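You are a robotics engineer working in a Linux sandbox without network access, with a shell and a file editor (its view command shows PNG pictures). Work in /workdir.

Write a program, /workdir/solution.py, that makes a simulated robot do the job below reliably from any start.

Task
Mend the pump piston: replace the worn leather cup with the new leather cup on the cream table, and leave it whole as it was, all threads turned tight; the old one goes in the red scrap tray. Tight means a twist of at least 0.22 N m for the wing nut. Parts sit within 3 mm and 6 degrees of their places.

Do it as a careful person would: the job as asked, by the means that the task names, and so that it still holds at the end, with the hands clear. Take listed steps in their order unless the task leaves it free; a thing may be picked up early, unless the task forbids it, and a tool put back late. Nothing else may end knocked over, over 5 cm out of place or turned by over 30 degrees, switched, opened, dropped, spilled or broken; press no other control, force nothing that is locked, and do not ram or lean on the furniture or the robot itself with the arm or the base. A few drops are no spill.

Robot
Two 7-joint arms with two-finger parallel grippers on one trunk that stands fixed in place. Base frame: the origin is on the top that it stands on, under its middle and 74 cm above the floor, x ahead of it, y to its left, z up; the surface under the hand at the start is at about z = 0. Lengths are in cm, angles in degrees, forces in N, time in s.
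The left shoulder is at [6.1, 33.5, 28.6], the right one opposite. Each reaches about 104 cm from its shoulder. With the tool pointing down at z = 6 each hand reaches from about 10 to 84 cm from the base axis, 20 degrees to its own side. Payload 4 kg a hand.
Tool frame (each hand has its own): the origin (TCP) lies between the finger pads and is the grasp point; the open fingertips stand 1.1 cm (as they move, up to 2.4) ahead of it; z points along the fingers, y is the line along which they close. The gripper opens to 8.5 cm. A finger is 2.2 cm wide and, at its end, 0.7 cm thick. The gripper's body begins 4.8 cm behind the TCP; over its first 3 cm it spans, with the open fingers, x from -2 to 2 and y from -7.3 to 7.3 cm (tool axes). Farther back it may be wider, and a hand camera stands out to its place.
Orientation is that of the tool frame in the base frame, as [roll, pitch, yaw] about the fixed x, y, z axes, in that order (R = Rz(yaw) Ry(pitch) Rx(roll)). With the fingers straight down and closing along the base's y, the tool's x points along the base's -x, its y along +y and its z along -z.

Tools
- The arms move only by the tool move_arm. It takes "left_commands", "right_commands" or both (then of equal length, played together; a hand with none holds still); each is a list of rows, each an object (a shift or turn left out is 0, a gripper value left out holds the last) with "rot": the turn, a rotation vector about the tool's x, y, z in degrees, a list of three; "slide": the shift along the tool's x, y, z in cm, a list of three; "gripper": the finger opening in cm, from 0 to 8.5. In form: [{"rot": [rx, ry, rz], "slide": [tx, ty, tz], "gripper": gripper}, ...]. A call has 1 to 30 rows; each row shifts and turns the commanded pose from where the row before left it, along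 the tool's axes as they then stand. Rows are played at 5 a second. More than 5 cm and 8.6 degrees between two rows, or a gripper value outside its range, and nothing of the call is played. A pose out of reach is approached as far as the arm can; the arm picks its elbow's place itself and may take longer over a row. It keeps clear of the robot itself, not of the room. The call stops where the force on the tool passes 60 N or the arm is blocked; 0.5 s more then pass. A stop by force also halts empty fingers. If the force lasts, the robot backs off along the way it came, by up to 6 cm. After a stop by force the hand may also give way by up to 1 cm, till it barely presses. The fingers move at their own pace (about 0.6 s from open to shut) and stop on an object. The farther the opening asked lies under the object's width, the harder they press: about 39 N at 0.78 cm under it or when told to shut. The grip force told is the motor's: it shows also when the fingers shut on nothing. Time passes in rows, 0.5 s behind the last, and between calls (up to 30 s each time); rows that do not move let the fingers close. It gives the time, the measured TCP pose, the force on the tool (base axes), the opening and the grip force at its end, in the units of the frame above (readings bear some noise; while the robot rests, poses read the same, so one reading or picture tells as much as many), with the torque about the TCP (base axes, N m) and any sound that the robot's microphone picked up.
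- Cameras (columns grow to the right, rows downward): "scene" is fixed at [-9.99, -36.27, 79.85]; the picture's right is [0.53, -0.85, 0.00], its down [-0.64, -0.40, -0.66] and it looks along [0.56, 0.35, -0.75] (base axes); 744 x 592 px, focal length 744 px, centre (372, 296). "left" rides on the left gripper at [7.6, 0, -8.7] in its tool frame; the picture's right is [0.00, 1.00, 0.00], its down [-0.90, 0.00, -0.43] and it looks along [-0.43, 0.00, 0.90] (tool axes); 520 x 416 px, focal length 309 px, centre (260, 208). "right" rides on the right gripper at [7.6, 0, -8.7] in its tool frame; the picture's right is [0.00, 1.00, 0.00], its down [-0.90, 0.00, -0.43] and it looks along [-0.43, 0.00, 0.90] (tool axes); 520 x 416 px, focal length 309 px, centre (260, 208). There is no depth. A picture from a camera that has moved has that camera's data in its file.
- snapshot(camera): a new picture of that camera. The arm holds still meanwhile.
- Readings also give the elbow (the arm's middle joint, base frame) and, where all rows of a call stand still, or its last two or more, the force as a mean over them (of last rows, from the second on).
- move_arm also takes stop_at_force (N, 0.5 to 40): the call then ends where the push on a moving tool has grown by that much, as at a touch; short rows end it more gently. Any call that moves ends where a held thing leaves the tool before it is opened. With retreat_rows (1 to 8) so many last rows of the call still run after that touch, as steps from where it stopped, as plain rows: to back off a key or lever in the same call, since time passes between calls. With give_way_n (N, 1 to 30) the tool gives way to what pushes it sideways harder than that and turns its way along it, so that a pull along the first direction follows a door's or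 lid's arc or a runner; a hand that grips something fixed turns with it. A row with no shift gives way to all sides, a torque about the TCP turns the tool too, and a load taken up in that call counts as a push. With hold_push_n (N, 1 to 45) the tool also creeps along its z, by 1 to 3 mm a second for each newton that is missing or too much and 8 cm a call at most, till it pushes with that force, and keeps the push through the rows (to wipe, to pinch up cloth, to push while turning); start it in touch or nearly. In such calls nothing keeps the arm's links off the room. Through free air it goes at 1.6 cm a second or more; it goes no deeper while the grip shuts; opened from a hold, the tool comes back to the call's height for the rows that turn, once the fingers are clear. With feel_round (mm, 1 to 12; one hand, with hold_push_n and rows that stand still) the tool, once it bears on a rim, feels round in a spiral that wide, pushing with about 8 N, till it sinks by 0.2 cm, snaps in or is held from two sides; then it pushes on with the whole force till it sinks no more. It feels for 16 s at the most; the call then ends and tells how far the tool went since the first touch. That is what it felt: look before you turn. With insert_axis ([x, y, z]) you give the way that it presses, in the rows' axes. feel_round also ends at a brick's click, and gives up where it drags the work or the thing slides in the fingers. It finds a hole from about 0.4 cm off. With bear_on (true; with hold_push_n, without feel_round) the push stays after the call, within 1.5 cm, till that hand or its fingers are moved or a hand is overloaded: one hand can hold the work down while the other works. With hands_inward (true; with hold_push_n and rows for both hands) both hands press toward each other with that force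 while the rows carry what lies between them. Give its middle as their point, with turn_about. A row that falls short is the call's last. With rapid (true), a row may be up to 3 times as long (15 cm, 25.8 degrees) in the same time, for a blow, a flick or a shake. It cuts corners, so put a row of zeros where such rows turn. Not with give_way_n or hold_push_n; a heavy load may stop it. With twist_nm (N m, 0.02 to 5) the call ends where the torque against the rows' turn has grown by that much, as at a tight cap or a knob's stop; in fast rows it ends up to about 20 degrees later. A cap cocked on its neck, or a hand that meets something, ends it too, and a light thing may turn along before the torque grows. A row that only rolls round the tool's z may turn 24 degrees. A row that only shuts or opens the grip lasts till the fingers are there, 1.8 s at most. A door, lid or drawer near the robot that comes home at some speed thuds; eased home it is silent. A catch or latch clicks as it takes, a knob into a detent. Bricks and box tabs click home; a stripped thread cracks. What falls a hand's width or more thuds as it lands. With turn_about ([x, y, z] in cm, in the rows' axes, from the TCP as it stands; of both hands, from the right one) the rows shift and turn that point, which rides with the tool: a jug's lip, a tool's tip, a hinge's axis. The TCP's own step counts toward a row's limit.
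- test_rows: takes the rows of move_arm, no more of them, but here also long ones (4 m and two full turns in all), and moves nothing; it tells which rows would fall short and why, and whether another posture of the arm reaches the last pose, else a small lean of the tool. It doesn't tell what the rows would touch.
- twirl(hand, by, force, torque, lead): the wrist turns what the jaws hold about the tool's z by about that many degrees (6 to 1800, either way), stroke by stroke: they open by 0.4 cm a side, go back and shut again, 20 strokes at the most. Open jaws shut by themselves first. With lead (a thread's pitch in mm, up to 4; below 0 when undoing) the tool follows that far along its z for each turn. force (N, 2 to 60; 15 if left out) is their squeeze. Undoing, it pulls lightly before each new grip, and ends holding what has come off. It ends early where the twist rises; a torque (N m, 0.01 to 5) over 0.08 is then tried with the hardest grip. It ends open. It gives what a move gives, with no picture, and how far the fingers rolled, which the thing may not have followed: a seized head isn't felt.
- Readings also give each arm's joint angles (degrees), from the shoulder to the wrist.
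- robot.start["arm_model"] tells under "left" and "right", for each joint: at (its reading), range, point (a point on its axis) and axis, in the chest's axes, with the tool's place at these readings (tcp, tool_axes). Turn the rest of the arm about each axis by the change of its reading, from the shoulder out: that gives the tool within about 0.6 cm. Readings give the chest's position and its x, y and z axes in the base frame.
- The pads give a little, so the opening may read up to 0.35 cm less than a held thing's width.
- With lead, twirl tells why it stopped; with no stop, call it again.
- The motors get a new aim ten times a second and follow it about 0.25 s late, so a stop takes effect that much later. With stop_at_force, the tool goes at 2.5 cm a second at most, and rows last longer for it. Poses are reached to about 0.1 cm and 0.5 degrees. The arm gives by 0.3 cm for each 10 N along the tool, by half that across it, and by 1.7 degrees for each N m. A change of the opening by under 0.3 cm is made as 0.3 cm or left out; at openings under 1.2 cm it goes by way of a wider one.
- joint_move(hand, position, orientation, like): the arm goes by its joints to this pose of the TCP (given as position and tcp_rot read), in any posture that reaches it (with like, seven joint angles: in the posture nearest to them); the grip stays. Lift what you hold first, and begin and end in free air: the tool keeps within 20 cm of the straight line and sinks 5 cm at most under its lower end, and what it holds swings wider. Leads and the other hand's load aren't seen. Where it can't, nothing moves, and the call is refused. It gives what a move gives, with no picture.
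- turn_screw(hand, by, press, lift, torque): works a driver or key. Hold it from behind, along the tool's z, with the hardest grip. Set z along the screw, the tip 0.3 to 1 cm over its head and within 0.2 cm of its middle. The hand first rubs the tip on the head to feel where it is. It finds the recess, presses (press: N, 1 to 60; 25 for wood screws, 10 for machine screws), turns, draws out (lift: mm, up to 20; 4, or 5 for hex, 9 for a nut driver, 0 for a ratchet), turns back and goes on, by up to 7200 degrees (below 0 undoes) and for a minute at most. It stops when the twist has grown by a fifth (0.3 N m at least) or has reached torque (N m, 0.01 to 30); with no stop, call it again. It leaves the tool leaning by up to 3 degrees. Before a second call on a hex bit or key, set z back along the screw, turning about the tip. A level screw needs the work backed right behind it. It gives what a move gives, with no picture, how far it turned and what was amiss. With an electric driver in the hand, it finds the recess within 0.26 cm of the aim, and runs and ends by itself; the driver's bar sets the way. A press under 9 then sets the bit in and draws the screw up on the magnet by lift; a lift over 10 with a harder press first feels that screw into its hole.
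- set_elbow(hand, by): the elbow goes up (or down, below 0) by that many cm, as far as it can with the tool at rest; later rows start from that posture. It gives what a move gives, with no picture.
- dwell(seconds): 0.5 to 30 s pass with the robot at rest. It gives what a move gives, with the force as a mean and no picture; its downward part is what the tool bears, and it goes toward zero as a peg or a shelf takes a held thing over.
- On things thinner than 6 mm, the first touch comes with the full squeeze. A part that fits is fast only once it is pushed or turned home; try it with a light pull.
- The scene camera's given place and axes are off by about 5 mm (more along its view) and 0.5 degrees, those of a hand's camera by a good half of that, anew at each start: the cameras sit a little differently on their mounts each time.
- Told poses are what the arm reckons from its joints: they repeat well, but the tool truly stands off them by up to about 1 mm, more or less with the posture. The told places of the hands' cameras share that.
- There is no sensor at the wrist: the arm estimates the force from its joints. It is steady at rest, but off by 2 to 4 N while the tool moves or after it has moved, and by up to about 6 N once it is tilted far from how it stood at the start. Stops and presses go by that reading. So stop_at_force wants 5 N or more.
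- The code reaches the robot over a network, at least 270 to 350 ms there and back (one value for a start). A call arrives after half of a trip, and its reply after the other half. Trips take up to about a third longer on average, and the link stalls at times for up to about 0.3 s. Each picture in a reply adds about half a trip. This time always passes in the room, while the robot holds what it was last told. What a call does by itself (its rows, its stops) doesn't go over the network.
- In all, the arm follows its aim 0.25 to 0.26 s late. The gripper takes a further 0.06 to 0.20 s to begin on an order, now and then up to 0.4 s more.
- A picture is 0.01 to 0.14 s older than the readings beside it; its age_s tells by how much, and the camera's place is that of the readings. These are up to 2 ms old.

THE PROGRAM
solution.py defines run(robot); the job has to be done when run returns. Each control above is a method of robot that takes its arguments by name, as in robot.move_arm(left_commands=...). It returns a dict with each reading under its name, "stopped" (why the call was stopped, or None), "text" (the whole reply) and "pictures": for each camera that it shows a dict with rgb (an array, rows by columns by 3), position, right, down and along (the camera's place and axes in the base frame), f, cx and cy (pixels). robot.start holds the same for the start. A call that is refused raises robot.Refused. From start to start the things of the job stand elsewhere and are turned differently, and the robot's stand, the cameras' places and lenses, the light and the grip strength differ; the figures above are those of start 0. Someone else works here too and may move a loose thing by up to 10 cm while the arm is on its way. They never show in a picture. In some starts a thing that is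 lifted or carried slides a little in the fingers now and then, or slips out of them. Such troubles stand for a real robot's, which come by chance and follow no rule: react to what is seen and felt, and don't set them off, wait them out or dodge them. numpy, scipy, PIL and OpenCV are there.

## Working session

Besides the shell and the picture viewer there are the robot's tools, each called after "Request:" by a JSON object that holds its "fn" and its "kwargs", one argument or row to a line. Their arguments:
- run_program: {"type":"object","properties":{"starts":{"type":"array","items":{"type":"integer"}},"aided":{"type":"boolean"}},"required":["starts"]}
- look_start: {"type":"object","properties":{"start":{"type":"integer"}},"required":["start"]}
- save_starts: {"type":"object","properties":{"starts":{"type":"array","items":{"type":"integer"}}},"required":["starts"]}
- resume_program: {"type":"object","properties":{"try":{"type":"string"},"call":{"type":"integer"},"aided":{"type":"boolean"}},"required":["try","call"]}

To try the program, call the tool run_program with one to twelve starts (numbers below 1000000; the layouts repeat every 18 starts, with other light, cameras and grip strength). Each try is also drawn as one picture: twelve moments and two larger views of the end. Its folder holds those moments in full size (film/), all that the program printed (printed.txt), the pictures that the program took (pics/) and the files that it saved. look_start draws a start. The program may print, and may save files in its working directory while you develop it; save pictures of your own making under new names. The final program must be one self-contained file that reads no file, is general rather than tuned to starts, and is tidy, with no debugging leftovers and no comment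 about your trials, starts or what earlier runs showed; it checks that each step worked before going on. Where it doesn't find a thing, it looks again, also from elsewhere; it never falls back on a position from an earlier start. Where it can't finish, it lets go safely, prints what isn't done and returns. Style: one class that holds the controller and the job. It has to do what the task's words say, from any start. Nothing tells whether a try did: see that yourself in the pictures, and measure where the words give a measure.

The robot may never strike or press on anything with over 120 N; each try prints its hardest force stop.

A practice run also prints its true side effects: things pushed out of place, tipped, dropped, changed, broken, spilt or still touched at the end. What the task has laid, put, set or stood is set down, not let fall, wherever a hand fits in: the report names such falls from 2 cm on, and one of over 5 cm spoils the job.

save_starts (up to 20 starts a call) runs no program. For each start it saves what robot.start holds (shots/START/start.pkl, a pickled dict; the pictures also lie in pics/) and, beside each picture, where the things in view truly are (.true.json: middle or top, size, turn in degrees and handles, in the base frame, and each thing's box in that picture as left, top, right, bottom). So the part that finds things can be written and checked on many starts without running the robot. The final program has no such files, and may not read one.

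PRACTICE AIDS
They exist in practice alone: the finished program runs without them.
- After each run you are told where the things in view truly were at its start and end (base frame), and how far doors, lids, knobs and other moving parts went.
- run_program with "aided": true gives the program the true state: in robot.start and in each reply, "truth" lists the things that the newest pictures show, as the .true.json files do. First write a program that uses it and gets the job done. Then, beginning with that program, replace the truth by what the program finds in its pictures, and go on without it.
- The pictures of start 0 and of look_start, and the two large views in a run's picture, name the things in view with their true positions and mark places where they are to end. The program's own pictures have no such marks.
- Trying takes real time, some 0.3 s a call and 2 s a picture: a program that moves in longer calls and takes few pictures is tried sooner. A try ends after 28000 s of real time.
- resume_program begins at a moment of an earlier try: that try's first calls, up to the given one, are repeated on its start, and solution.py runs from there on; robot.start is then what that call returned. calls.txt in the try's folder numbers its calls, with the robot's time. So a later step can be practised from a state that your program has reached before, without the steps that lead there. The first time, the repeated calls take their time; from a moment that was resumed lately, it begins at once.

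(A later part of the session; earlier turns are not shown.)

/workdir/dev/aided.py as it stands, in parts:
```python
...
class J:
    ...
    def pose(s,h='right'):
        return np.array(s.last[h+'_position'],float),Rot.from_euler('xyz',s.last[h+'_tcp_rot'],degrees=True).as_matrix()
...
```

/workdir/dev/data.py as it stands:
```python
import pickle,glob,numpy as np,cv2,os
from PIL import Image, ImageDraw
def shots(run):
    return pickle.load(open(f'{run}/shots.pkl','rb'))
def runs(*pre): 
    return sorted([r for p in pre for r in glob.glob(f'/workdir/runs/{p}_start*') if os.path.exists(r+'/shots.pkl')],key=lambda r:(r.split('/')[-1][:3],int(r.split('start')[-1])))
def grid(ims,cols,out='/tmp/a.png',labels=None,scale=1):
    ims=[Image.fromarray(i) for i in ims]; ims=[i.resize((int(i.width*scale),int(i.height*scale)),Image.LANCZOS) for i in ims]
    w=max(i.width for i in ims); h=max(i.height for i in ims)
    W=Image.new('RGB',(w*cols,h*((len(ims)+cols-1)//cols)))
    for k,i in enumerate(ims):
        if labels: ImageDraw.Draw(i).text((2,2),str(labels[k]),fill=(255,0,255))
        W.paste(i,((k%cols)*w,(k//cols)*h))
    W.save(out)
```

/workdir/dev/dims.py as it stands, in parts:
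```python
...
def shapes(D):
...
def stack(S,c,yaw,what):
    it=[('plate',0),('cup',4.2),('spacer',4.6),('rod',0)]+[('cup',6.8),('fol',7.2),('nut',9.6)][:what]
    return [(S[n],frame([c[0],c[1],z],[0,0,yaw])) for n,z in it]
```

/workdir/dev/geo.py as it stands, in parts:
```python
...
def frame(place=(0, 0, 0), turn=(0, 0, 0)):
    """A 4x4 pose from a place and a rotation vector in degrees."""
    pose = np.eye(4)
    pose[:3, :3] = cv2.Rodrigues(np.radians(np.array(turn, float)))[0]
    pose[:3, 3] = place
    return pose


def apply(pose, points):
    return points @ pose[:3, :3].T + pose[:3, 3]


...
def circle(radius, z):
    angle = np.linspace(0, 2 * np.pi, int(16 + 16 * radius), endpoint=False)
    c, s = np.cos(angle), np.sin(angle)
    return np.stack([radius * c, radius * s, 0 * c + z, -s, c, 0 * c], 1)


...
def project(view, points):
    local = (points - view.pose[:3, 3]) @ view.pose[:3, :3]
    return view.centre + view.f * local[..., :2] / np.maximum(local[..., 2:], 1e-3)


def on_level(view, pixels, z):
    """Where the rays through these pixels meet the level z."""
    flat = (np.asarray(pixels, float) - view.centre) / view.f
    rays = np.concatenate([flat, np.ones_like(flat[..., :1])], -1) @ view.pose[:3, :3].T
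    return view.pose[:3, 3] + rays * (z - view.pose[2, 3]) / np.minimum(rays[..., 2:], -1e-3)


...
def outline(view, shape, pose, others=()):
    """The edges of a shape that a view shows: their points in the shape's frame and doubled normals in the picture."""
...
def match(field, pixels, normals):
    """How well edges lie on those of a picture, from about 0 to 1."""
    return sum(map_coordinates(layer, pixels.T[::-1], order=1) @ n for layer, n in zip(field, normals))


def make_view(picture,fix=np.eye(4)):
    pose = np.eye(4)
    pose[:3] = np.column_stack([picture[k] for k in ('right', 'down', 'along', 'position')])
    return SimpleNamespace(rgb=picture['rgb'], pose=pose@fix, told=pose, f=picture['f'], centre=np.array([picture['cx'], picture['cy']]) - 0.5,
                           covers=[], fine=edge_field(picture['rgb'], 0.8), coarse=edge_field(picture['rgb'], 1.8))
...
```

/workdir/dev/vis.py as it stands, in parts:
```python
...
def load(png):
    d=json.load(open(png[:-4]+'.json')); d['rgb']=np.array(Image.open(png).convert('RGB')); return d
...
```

View /tmp/a.png

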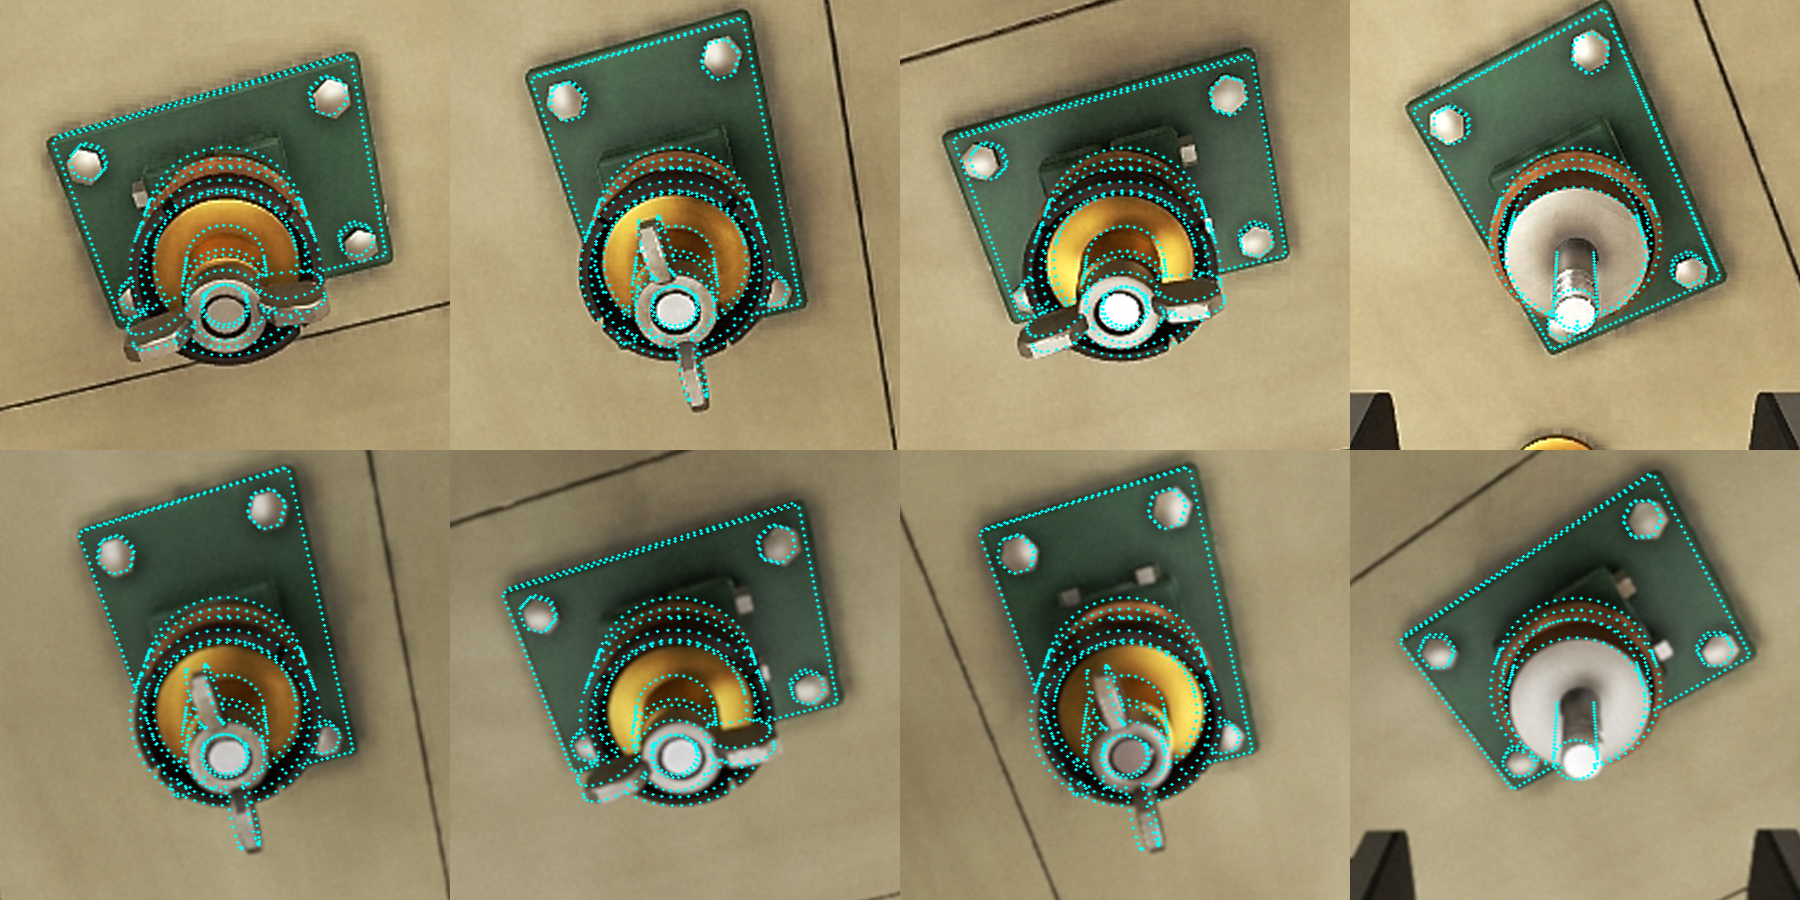

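```bash
cd /workdir; cat > dev/fitdims.py <<'E'
import sys; sys.path.insert(0,'/workdir/dev')
from data import *; from dims import *
import time,json
def world_outline(v,items):
    P=[];N=[]
    for i,(sh,po) in enumerate(items):
        p,n=outline(v,sh,po,[x for j,x in enumerate(items) if j!=i]); P.append(apply(po,p)); N.append(n*len(p))
    P=np.vstack(P); return P,np.hstack(N)/len(P)
def calib(views,S,c,yaw,x=None,what=None):
    sig=np.array([.3,.3,.3,.4,.4,.4,1,1,3])
    x=np.zeros(9) if x is None else x
    for level in (('coarse','fine','fine') if not x.any() else ('fine',)):
        for v in views: v.pose=v.told@frame(x[:3],x[3:6])
        base=frame([c[0]+x[6],c[1]+x[7],0],[0,0,yaw+x[8]])
        O=[world_outline(v,stack(S,base[:2,3],yaw+x[8],w)) for v,w in zip(views,what)]
        O=[(apply(np.linalg.inv(base),p),n) for p,n in O]
        def cost(y):
            y=y*sig*.2; fix=frame(y[:3],y[3:6]); b=frame([c[0]+y[6],c[1]+y[7],0],[0,0,yaw+y[8]]); s=0
            for v,(p,n) in zip(views,O):
                v.pose=v.told@fix; s+=match(getattr(v,level),project(v,apply(b,p)),n)
            return -s/len(views)*10+.01*((y/sig)**2).sum()
        r=minimize(cost,x/sig/.2,method='BFGS',options=dict(eps=.02,gtol=2e-2,maxiter=40)); x=r.x*sig*.2
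    for v in views: v.pose=v.told@frame(x[:3],x[3:6])
    return x,-r.fun/10
if __name__=='__main__':
    if os.path.exists('dev/D.json'): D.update(json.load(open('dev/D.json')))
    R=[]
    for r in runs('011','012'):
        sh=shots(r); t=sh[0]['truth']['wing nut']
        ss=[s for s in sh if s['tag'] in('piston','survey','bare')]
        R.append(dict(name=r[-7:],c=t['centre'],yaw=t['yaw'],views=[make_view(s['pic']) for s in ss],what=[0 if s['tag']=='bare' else 3 for s in ss],x=None))
    keys='px py pz bx by br bz cup_r cup_ri cup_rb sp_r rod rod_top fl_t hub hub_h nut_hole'.split()
    for it in range(3):
        S=shapes(D)
        for q in R:
            t0=time.time(); q['x'],sc=calib(q['views'],S,q['c'],q['yaw'],q['x'],q['what'])
            if it!=1: print(q['name'],np.round(q['x'],2),round(sc,3),round(time.time()-t0,1),flush=True)
        if it==2: break
        def total(D,k):
            S=shapes(D); s=0
            for q in R[it::2]:
                for v,w in list(zip(q['views'],q['what']))[2:]:
                    items=stack(S,np.array(q['c'][:2])+q['x'][6:8],q['yaw']+q['x'][8],w)
                    n={'p':'plate','b':'plate','c':'cup','s':'spacer','r':'rod','f':'fol','h':'nut','n':'nut'}[k[0]]
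                    for i,(a,b) in enumerate(items):
                        if a is S[n]:
                            p,nn=outline(v,a,b,items[:i]+items[i+1:]); s+=match(v.fine,project(v,apply(b,p)),nn)
            return s
        for k in keys:
            st=.04 if k not in('pz','bz','px','py','rod_top','hub_h','fl_t') else .08
            d=np.arange(-2,3)*st; y=[total({**D,k:D[k]+e},k) for e in d]; a=np.polyfit(d,y,2)
            e=np.clip(-a[1]/2/a[0],d[0],d[-1]) if a[0]<0 else d[np.argmax(y)]; D[k]=round(D[k]+e,3)
        print({k:float(D[k]) for k in keys},flush=True); json.dump(D,open('dev/D.json','w'))
    pickle.dump({q['name']:q['x'] for q in R},open('dev/cal.pkl','wb'))
E
timeout 570 python dev/fitdims.py
```

```text
start10 [ 0.05 -0.09 -0.09  0.21  0.1   0.03  0.07 -0.02 -0.13] 0.469 1.2
start12 [ 0.16 -0.06  0.51 -0.18  0.03 -0.03  0.09  0.09  0.13] 0.485 0.6
_start0 [-0.1  -0.06  0.03  0.02 -0.07 -0.    0.01 -0.05  0.26] 0.486 0.9
_start1 [ 0.14 -0.31 -0.28  0.32  0.05 -0.01  0.06 -0.08  0.14] 0.488 0.5
_start2 [-0.02 -0.04 -0.39  0.2   0.35  0.17 -0.01  0.03  0.1 ] 0.474 0.7
_start3 [-0.08  0.34  0.05  0.22 -0.06 -0.01  0.05 -0.15 -0.06] 0.494 1.3
_start4 [ 0.01  0.24 -0.06  0.1  -0.05 -0.03 -0.01  0.06 -0.05] 0.466 0.5
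_start5 [ 0.01 -0.11  0.69  0.32  0.13  0.05  0.09  0.06  0.14] 0.48 1.3
_start6 [ 0.02  0.24  0.11  0.23  0.23  0.1  -0.   -0.12  0.13] 0.483 1.1
_start7 [ 0.05 -0.22 -0.17  0.17  0.07  0.02  0.04  0.03  0.14] 0.486 1.0
_start8 [-0.11  0.05  0.11 -0.02 -0.03  0.01 -0.02 -0.12  0.04] 0.484 0.5
_start9 [ 0.07  0.04 -0.26  0.16 -0.01 -0.02 -0.06 -0.14  0.48] 0.473 0.8
start11 [ 0.26  0.27 -0.07  0.28 -0.02 -0.09 -0.07  0.04  0.42] 0.487 0.7
start13 [-0.07 -0.21  0.53 -0.12 -0.04 -0.   -0.03 -0.06 -0.12] 0.49 0.5
{'px': 11.689, 'py': 8.047, 'pz': 0.96, 'bx': 4.732, 'by': 2.912, 'br': 0.699, 'bz': 1.136, 'cup_r': 2.796, 'cup_ri': 2.492, 'cup_rb': 2.72, 'sp_r': 2.244, 'rod': 0.5, 'rod_top': 10.587, 'fl_t': 0.338, 'hub': 1.041, 'hub_h': 1.073, 'nut_hole': 0.636}
{'px': 11.647, 'py': 8.057, 'pz': 1.011, 'bx': 4.739, 'by': 2.923, 'br': 0.699, 'bz': 1.112, 'cup_r': 2.801, 'cup_ri': 2.492, 'cup_rb': 2.715, 'sp_r': 2.236, 'rod': 0.505, 'rod_top': 10.596, 'fl_t': 0.348, 'hub': 1.047, 'hub_h': 1.072, 'nut_hole': 0.642}
start10 [ 0.05 -0.1  -0.14  0.19  0.1   0.03  0.06 -0.02 -0.18] 0.522 0.2
start12 [ 0.18 -0.05  0.41 -0.25 -0.01 -0.05  0.1   0.09  0.21] 0.525 0.4
_start0 [-0.13 -0.14  0.03 -0.2  -0.04  0.02  0.02 -0.05  0.21] 0.518 0.3
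_start1 [ 0.17 -0.37 -0.42  0.12 -0.03 -0.06  0.05 -0.08  0.26] 0.514 0.4
_start2 [ 0.01 -0.04 -0.5   0.15  0.29  0.13 -0.01  0.03  0.19] 0.497 0.4
_start3 [-0.04  0.32 -0.12  0.07 -0.15 -0.07  0.04 -0.15  0.03] 0.531 0.4
_start4 [ 0.01  0.23 -0.06  0.1  -0.05 -0.03 -0.02  0.06 -0.06] 0.506 0.3
_start5 [ 0.06 -0.17  0.63  0.16 -0.01 -0.03  0.09  0.06  0.23] 0.532 0.4
_start6 [ 0.02  0.24  0.05  0.22  0.23  0.1  -0.   -0.11  0.1 ] 0.528 0.5
_start7 [ 0.02 -0.23 -0.3   0.09  0.1   0.05  0.04  0.04  0.1 ] 0.513 0.4
_start8 [-0.11  0.08 -0.01 -0.02 -0.03  0.01 -0.02 -0.12  0.05] 0.513 0.1
_start9 [ 0.08  0.04 -0.32  0.14 -0.05 -0.04 -0.07 -0.14  0.49] 0.522 0.5
start11 [ 0.3   0.27 -0.16  0.22 -0.14 -0.16 -0.08  0.04  0.47] 0.528 0.5
start13 [ 0.03 -0.23  0.44 -0.24 -0.27 -0.14 -0.03 -0.07  0.02] 0.517 0.4
```

```bash
cd /workdir; cat > /tmp/col.py <<'E'
import sys; sys.path.insert(0,'/workdir/dev')
from data import *; from dims import *
import json
import matplotlib
E
python /tmp/col.py; cat > /tmp/col.py <<'E'
import sys; sys.path.insert(0,'/workdir/dev')
from data import *; from dims import *
import json
D.update(json.load(open('dev/D.json'))); S=shapes(D); cal=pickle.load(open('dev/cal.pkl','rb'))
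def hull(v,P,er=2):
    m=np.zeros(v.rgb.shape[:2],np.uint8)
    if ((P-v.pose[:3,3])@v.pose[:3,2]).min()<2: return m>0
    cv2.fillConvexPoly(m,cv2.convexHull(project(v,P).astype(np.int32)),1); return cv2.erode(m,np.ones((2*er+1,)*2,np.uint8))>0
out={}
def feats(v):
    L=np.log(cv2.GaussianBlur(v.rgb.astype(np.float32),(0,0),1)+8)
    return np.dstack([L[...,0]-L[...,1],L[...,2]-L[...,1],L.mean(2)])
for r in runs('011','012'):
    x=cal[r[-7:]]; sh=shots(r); c=np.array(sh[0]['truth']['wing nut']['centre']); yaw=sh[0]['truth']['wing nut']['yaw']
    for s in sh:
        if not s['tag'].startswith(('survey','scene','high','low','laid worn','end')): continue
        v=make_view(s['pic'],frame(x[:3],x[3:6]) if s['cam']=='right' else np.eye(4)); F=feats(v)
        uv=np.dstack(np.meshgrid(np.arange(F.shape[1]),np.arange(F.shape[0]))); W=on_level(v,uv,0)
        near=(np.hypot(W[...,0]-35,W[...,1]+5)<35)&(F[...,2]>np.percentile(F[...,2],30))
        ref=np.median(F[near],0); G=F-ref; T=s['truth']
        def add(n,m):
            m=m&((uv[...,1]<255)|(s['cam']=='scene'))
            if m.sum()>60: out.setdefault((n,s['cam']),[]).append(np.percentile(G[m],[15,50,85],axis=0))
        for n,k,h in (('leather cup','cup',.8),('worn leather cup','cup',.8),('brass follower','fol',1.2),('wing nut','nut',1.05)):
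            if n in T and T[n]['centre'][2]<2 and T[n]['tilt']<5 and (s['tag'].endswith(n) or s['cam']=='scene') and not(n=='leather cup' and 'worn' in s['tag']):
                P=S[k].edges[:,:3]
                if k=='nut': P=P[np.abs(P[:,0])<1]
                add(n,hull(v,apply(frame(np.array(T[n]['centre'])-[0,0,h],[0,0,T[n]['yaw']]),P),1))
        if s['tag'] in('survey','scene'):
            b=frame([c[0],c[1],1],[0,0,yaw])
            st=hull(v,apply(frame([c[0],c[1],0]),np.vstack([circle(3.4,0),circle(3.4,12)])[:,:3]),0)
            add('plate',hull(v,apply(b,np.array([[*p,0] for p in box(11,7.4)])))&~st)
            if 'red scrap tray' in T: add('tray',hull(v,apply(frame(T['red scrap tray']['centre'],[0,0,yaw]),np.array([[*p,1] for p in box(12,9)]))))
            L=T['leaflet']; add('leaflet',hull(v,apply(frame([*L['centre'][:2],0],[0,0,L['yaw']]),np.array([[-20,-9.6,0],[20,-9.6,0],[20,-4,15],[-20,-4,15.]]))))
            add('table',hull(v,apply(b,np.array([[*p,-1] for p in box(40,14,(0,-16))]))))
            out.setdefault(('ref',s['cam']),[]).append(np.array([ref]*3))
np.set_printoptions(precision=2,suppress=True,linewidth=200)
for k in sorted(out):
    a=np.array(out[k]); print(k,len(a))
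    for j,n in enumerate(('r/g','b/g','lum')): print('    ',n,'p15 min',a[:,0,j].min().round(2),' med',np.percentile(a[:,1,j],[0,10,50,90,100]),' p85 max',a[:,2,j].max().round(2))
E
python /tmp/col.py
```

```text
('brass follower', 'right') 26
     r/g p15 min -0.08  med [0.04 0.08 0.14 0.29 0.31]  p85 max 0.43
     b/g p15 min -0.83  med [-0.7  -0.66 -0.57 -0.49 -0.42]  p85 max -0.02
     lum p15 min -1.52  med [-0.85 -0.46 -0.11 -0.02  0.04]  p85 max 0.31
('leaflet', 'right') 14
     r/g p15 min -0.36  med [-0.07 -0.05 -0.03 -0.01 -0.  ]  p85 max 0.02
     b/g p15 min -0.14  med [-0.    0.06  0.1   0.14  0.16]  p85 max 0.19
     lum p15 min -1.48  med [-0.87 -0.12  0.08  0.17  0.18]  p85 max 0.34
('leaflet', 'scene') 14
     r/g p15 min -0.11  med [-0.08 -0.07 -0.04 -0.02 -0.01]  p85 max 0.07
     b/g p15 min -0.13  med [0.08 0.09 0.12 0.18 0.22]  p85 max 0.32
     lum p15 min -1.6  med [-0.21 -0.06  0.11  0.25  0.26]  p85 max 0.34
('leather cup', 'right') 35
     r/g p15 min -0.03  med [0.3  0.31 0.34 0.38 0.4 ]  p85 max 0.46
     b/g p15 min -0.47  med [-0.36 -0.3  -0.23 -0.19 -0.17]  p85 max 0.07
     lum p15 min -1.58  med [-1.16 -0.83 -0.71 -0.6  -0.35]  p85 max 0.12
('leather cup', 'scene') 14
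     r/g p15 min -0.08  med [-0.07  0.01  0.36  0.39  0.42]  p85 max 0.47
     b/g p15 min -0.53  med [-0.4  -0.39 -0.28  0.07  0.23]  p85 max 0.23
     lum p15 min -1.42  med [-1.03 -1.01 -0.83 -0.1   0.15]  p85 max 0.27
('plate', 'right') 14
     r/g p15 min -0.38  med [-0.35 -0.34 -0.28 -0.26 -0.24]  p85 max -0.04
     b/g p15 min -0.09  med [-0.07 -0.03  0.01  0.06  0.07]  p85 max 0.1
     lum p15 min -0.94  med [-0.77 -0.76 -0.65 -0.58 -0.56]  p85 max -0.22
('plate', 'scene') 14
     r/g p15 min -0.46  med [-0.42 -0.4  -0.37 -0.31 -0.02]  p85 max 0.0
     b/g p15 min -0.15  med [-0.13 -0.11 -0.05 -0.01  0.02]  p85 max 0.12
     lum p15 min -1.29  med [-1.06 -0.99 -0.91 -0.78 -0.39]  p85 max -0.18
('ref', 'right') 14
     r/g p15 min 0.01  med [0.01 0.03 0.09 0.12 0.17]  p85 max 0.17
     b/g p15 min -0.34  med [-0.34 -0.29 -0.21 -0.15 -0.1 ]  p85 max -0.1
     lum p15 min 5.01  med [5.01 5.06 5.17 5.21 5.25]  p85 max 5.25
('ref', 'scene') 14
     r/g p15 min 0.0  med [0.   0.05 0.08 0.15 0.16]  p85 max 0.16
     b/g p15 min -0.31  med [-0.31 -0.29 -0.21 -0.13 -0.1 ]  p85 max -0.1
     lum p15 min 4.96  med [4.96 4.99 5.2  5.32 5.33]  p85 max 5.33
('table', 'right') 14
     r/g p15 min -0.03  med [-0.01 -0.01 -0.    0.    0.01]  p85 max 0.04
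     b/g p15 min -0.04  med [-0.    0.    0.    0.02  0.02]  p85 max 0.05
     lum p15 min -0.26  med [-0.01  0.    0.01  0.05  0.08]  p85 max 0.11
('table', 'scene') 14
     r/g p15 min -0.08  med [-0.06 -0.02 -0.    0.01  0.01]  p85 max 0.02
     b/g p15 min -0.04  med [-0.02 -0.01  0.01  0.07  0.22]  p85 max 0.24
     lum p15 min -0.19  med [-0.05 -0.02  0.03  0.1   0.26]  p85 max 0.33
('tray', 'right') 11
     r/g p15 min 0.8  med [0.95 0.95 0.97 0.98 0.99]  p85 max 1.02
     b/g p15 min -0.0  med [0.01 0.02 0.04 0.08 0.09]  p85 max 0.1
     lum p15 min -1.02  med [-0.92 -0.91 -0.85 -0.75 -0.71]  p85 max -0.63
('tray', 'scene') 14
     r/g p15 min -0.07  med [0.11 0.76 0.97 1.   1.02]  p85 max 1.05
     b/g p15 min -0.02  med [-0.01  0.    0.05  0.11  0.12]  p85 max 0.22
     lum p15 min -1.93  med [-1.43 -1.05 -0.83 -0.73 -0.7 ]  p85 max 0.26
('wing nut', 'right') 32
     r/g p15 min -0.1  med [-0.07 -0.05 -0.03  0.    0.03]  p85 max 0.08
     b/g p15 min -0.05  med [0.02 0.07 0.12 0.14 0.19]  p85 max 0.23
     lum p15 min -1.45  med [-0.56 -0.51 -0.25 -0.06  0.01]  p85 max 0.31
('worn leather cup', 'right') 13
     r/g p15 min -0.01  med [0.03 0.03 0.04 0.07 0.09]  p85 max 0.25
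     b/g p15 min 0.03  med [0.07 0.1  0.12 0.15 0.15]  p85 max 0.18
     lum p15 min -2.25  med [-1.78 -1.54 -1.36 -1.22 -1.22]  p85 max -1.01
('worn leather cup', 'scene') 13
     r/g p15 min -0.09  med [-0.08  0.06  0.1   0.18  0.82]  p85 max 0.9
     b/g p15 min 0.01  med [0.04 0.06 0.1  0.15 0.23]  p85 max 0.24
     lum p15 min -2.02  med [-1.54 -1.44 -1.34 -1.19  0.33]  p85 max 0.36Traceback (most recent call last):
  File "/tmp/col.py", line 4, in <module>
    import matplotlib
ModuleNotFoundError: No module named 'matplotlib'
```

```bash
cd /workdir && ls && ls dev runs && cat dev/geo.py
```

```text
dev
pics
runs
shots
solution.py
start0
dev:
D.json
aided.py
base.py
cal.pkl
data.py
dims.py
fitdims.py
geo.py
sheet.py
vis.py

runs:
002_start0
003_start0
004_start0
005_start0
006_start0
007_start0
008_start0
009_start0
010_start0
011_start10
011_start12
012_start0
012_start1
012_start11
012_start13
012_start2
012_start3
012_start4
012_start5
012_start6
012_start7
012_start8
012_start9
from types import SimpleNamespace

import cv2
import numpy as np
from scipy.ndimage import map_coordinates
from scipy.optimize import minimize
from scipy.spatial.transform import Rotation

UP = np.array([0.0, 0.0, 1.0])


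def wrap(angle, period=360.0):
    return (angle + period / 2) % period - period / 2


def unit(v):
    return v / (np.linalg.norm(v, axis=-1, keepdims=True) + 1e-12)


def frame(place=(0, 0, 0), turn=(0, 0, 0)):
    """A 4x4 pose from a place and a rotation vector in degrees."""
    pose = np.eye(4)
    pose[:3, :3] = cv2.Rodrigues(np.radians(np.array(turn, float)))[0]
    pose[:3, 3] = place
    return pose


def apply(pose, points):
    return points @ pose[:3, :3].T + pose[:3, 3]


def inside_outline(outline):
    """A quick test of whether points of a plane lie well within a polygon."""
    outline, cell = np.array(outline, float), 0.02
    low = outline.min(0) - 5 * cell
    mask = np.zeros((np.ptp(outline, axis=0)[::-1] / cell + 11).astype(int), np.uint8)
    cv2.fillPoly(mask, [np.round((outline - low) / cell).astype(np.int32)], 1)
    mask = cv2.erode(mask, np.ones((5, 5), np.uint8)).astype(bool)
    return lambda a, b: mask[np.clip(((b - low[1]) / cell).astype(int), 0, mask.shape[0] - 1),
                             np.clip(((a - low[0]) / cell).astype(int), 0, mask.shape[1] - 1)]


def line(a, b):
    """Points along an edge, each followed by the edge's direction."""
    a, b = np.array(a, float), np.array(b, float)
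    count = max(1, round(np.linalg.norm(b - a) / 0.25))
    return np.hstack([a + np.outer((np.arange(count) + 0.5) / count, b - a), np.tile(unit(b - a), (count, 1))])


def circle(radius, z):
    angle = np.linspace(0, 2 * np.pi, int(16 + 16 * radius), endpoint=False)
    c, s = np.cos(angle), np.sin(angle)
    return np.stack([radius * c, radius * s, 0 * c + z, -s, c, 0 * c], 1)


def turned(profile):
    """A body of revolution about z, from its (radius, height) profile."""
    within = inside_outline(profile)
    return SimpleNamespace(
        edges=np.vstack([circle(r, z) for r, z in profile if r > 0]),
        walls=[(a, b) for a, b in zip(profile, profile[1:]) if b[1] > a[1]],
        solids=[lambda p: within(np.hypot(p[..., 0], p[..., 1]), p[..., 2])])


def slab(outline, low, high, axes=(0, 1, 2)):
    """A polygon in the first two of the axes, drawn out along the third."""
    within, order = inside_outline(outline), np.argsort(axes)
    rims = [np.array([(a, b, c) for a, b in outline])[:, order] for c in (low, high)]
    return SimpleNamespace(
        edges=np.vstack([line(a, b) for rim in rims for a, b in zip(rim, np.roll(rim, 1, 0))]), walls=[],
        solids=[lambda p: within(p[..., axes[0]], p[..., axes[1]])
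                & (np.abs(p[..., axes[2]] - (low + high) / 2) < (high - low) / 2 - 0.04)])


def joined(*shapes):
    return SimpleNamespace(edges=np.vstack([s.edges for s in shapes]), walls=sum((s.walls for s in shapes), []),
                           solids=sum((s.solids for s in shapes), []))


def box(x, y, at=(0, 0)):
    return [(at[0] + a * x / 2, at[1] + b * y / 2) for a, b in ((-1, -1), (1, -1), (1, 1), (-1, 1))]


def project(view, points):
    local = (points - view.pose[:3, 3]) @ view.pose[:3, :3]
    return view.centre + view.f * local[..., :2] / np.maximum(local[..., 2:], 1e-3)


def on_level(view, pixels, z):
    """Where the rays through these pixels meet the level z."""
    flat = (np.asarray(pixels, float) - view.centre) / view.f
    rays = np.concatenate([flat, np.ones_like(flat[..., :1])], -1) @ view.pose[:3, :3].T
    return view.pose[:3, 3] + rays * (z - view.pose[2, 3]) / np.minimum(rays[..., 2:], -1e-3)


def edge_field(rgb, blur):
    """Edge strength (0 to 1, by the local contrast) and doubled edge direction, as two layers."""
    image = cv2.GaussianBlur(np.log(rgb.astype(np.float32) + 20), (0, 0), blur)
    gx, gy = (cv2.Scharr(image, cv2.CV_32F, *d, scale=1 / 32) for d in ((1, 0), (0, 1)))
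    field = np.stack([(gx * gx - gy * gy).sum(2), (2 * gx * gy).sum(2)])
    size = np.sqrt(np.hypot(*field))
    local = cv2.GaussianBlur(cv2.dilate(size, np.ones((5, 5), np.uint8)), (0, 0), 1.5)
    return field / ((size + 1e-6) * (local + 0.03 / blur))


RAY_STEPS = 0.1 * 1.13 ** np.arange(42)


def hidden(points, eye, things):
    """Which points one of the (shape, pose) things hides from the eye."""
    way = points[:, None] + unit(eye - points)[:, None] * RAY_STEPS[:, None]
    covered = np.zeros(len(points), bool)
    for shape, pose in things:
        local = apply(np.linalg.inv(pose), way)
        for solid in shape.solids:
            covered |= solid(local).any(1)
    return covered


def outline(view, shape, pose, others=()):
    """The edges of a shape that a view shows: their points in the shape's frame and doubled normals in the picture."""
    eye = view.pose[:3, 3]
    x, y, z = apply(np.linalg.inv(pose), eye)
    edges = [shape.edges]
    for (r0, z0), (r1, z1) in shape.walls:
        reach = (r0 + (r1 - r0) * (z - z0) / (z1 - z0)) / (np.hypot(x, y) + 1e-6)
        if abs(reach) < 1:
            for angle in np.arctan2(y, x) + np.array([-1, 1]) * np.arccos(reach):
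                c, s = np.cos(angle), np.sin(angle)
                edges.append(line((r0 * c, r0 * s, z0), (r1 * c, r1 * s, z1)))
    edges = np.vstack(edges)
    points = apply(pose, edges[:, :3])
    pixels = project(view, points)
    along = project(view, points + 0.02 * edges[:, 3:] @ pose[:3, :3].T) - pixels
    shown = (np.abs(pixels - view.centre) < view.centre - 3).all(1)
    shown &= ~hidden(points, eye, [(shape, pose), *others, *view.covers])
    length = np.linalg.norm(along[shown], axis=1)
    u, v = unit(along[shown]).T
    return edges[shown, :3], np.stack([v * v - u * u, -2 * u * v]) * length / (length.sum() + 1e-9)


def match(field, pixels, normals):
    """How well edges lie on those of a picture, from about 0 to 1."""
    return sum(map_coordinates(layer, pixels.T[::-1], order=1) @ n for layer, n in zip(field, normals))


def make_view(picture,fix=np.eye(4)):
    pose = np.eye(4)
    pose[:3] = np.column_stack([picture[k] for k in ('right', 'down', 'along', 'position')])
    return SimpleNamespace(rgb=picture['rgb'], pose=pose@fix, told=pose, f=picture['f'], centre=np.array([picture['cx'], picture['cy']]) - 0.5,
                           covers=[], fine=edge_field(picture['rgb'], 0.8), coarse=edge_field(picture['rgb'], 1.8))
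def draw(view,items,P,h,out=450):
    u,v=project(view,np.array(P,float)); r=h*view.f/((np.array(P)-view.pose[:3,3])@view.pose[:3,2]); k=out/2/r
    im=cv2.warpAffine(view.rgb,np.array([[k,0,out/2-u*k],[0,k,out/2-v*k]]),(out,out),flags=cv2.INTER_CUBIC)
    for i,(sh,po) in enumerate(items):
        pts,_=outline(view,sh,po,[x for j,x in enumerate(items) if j!=i])
        for q in (project(view,apply(po,pts))-[u,v])*k+out/2: cv2.circle(im,tuple(int(x) for x in np.round(q*4)),4,(0,255,255),-1,cv2.LINE_AA,2)
    return im
```

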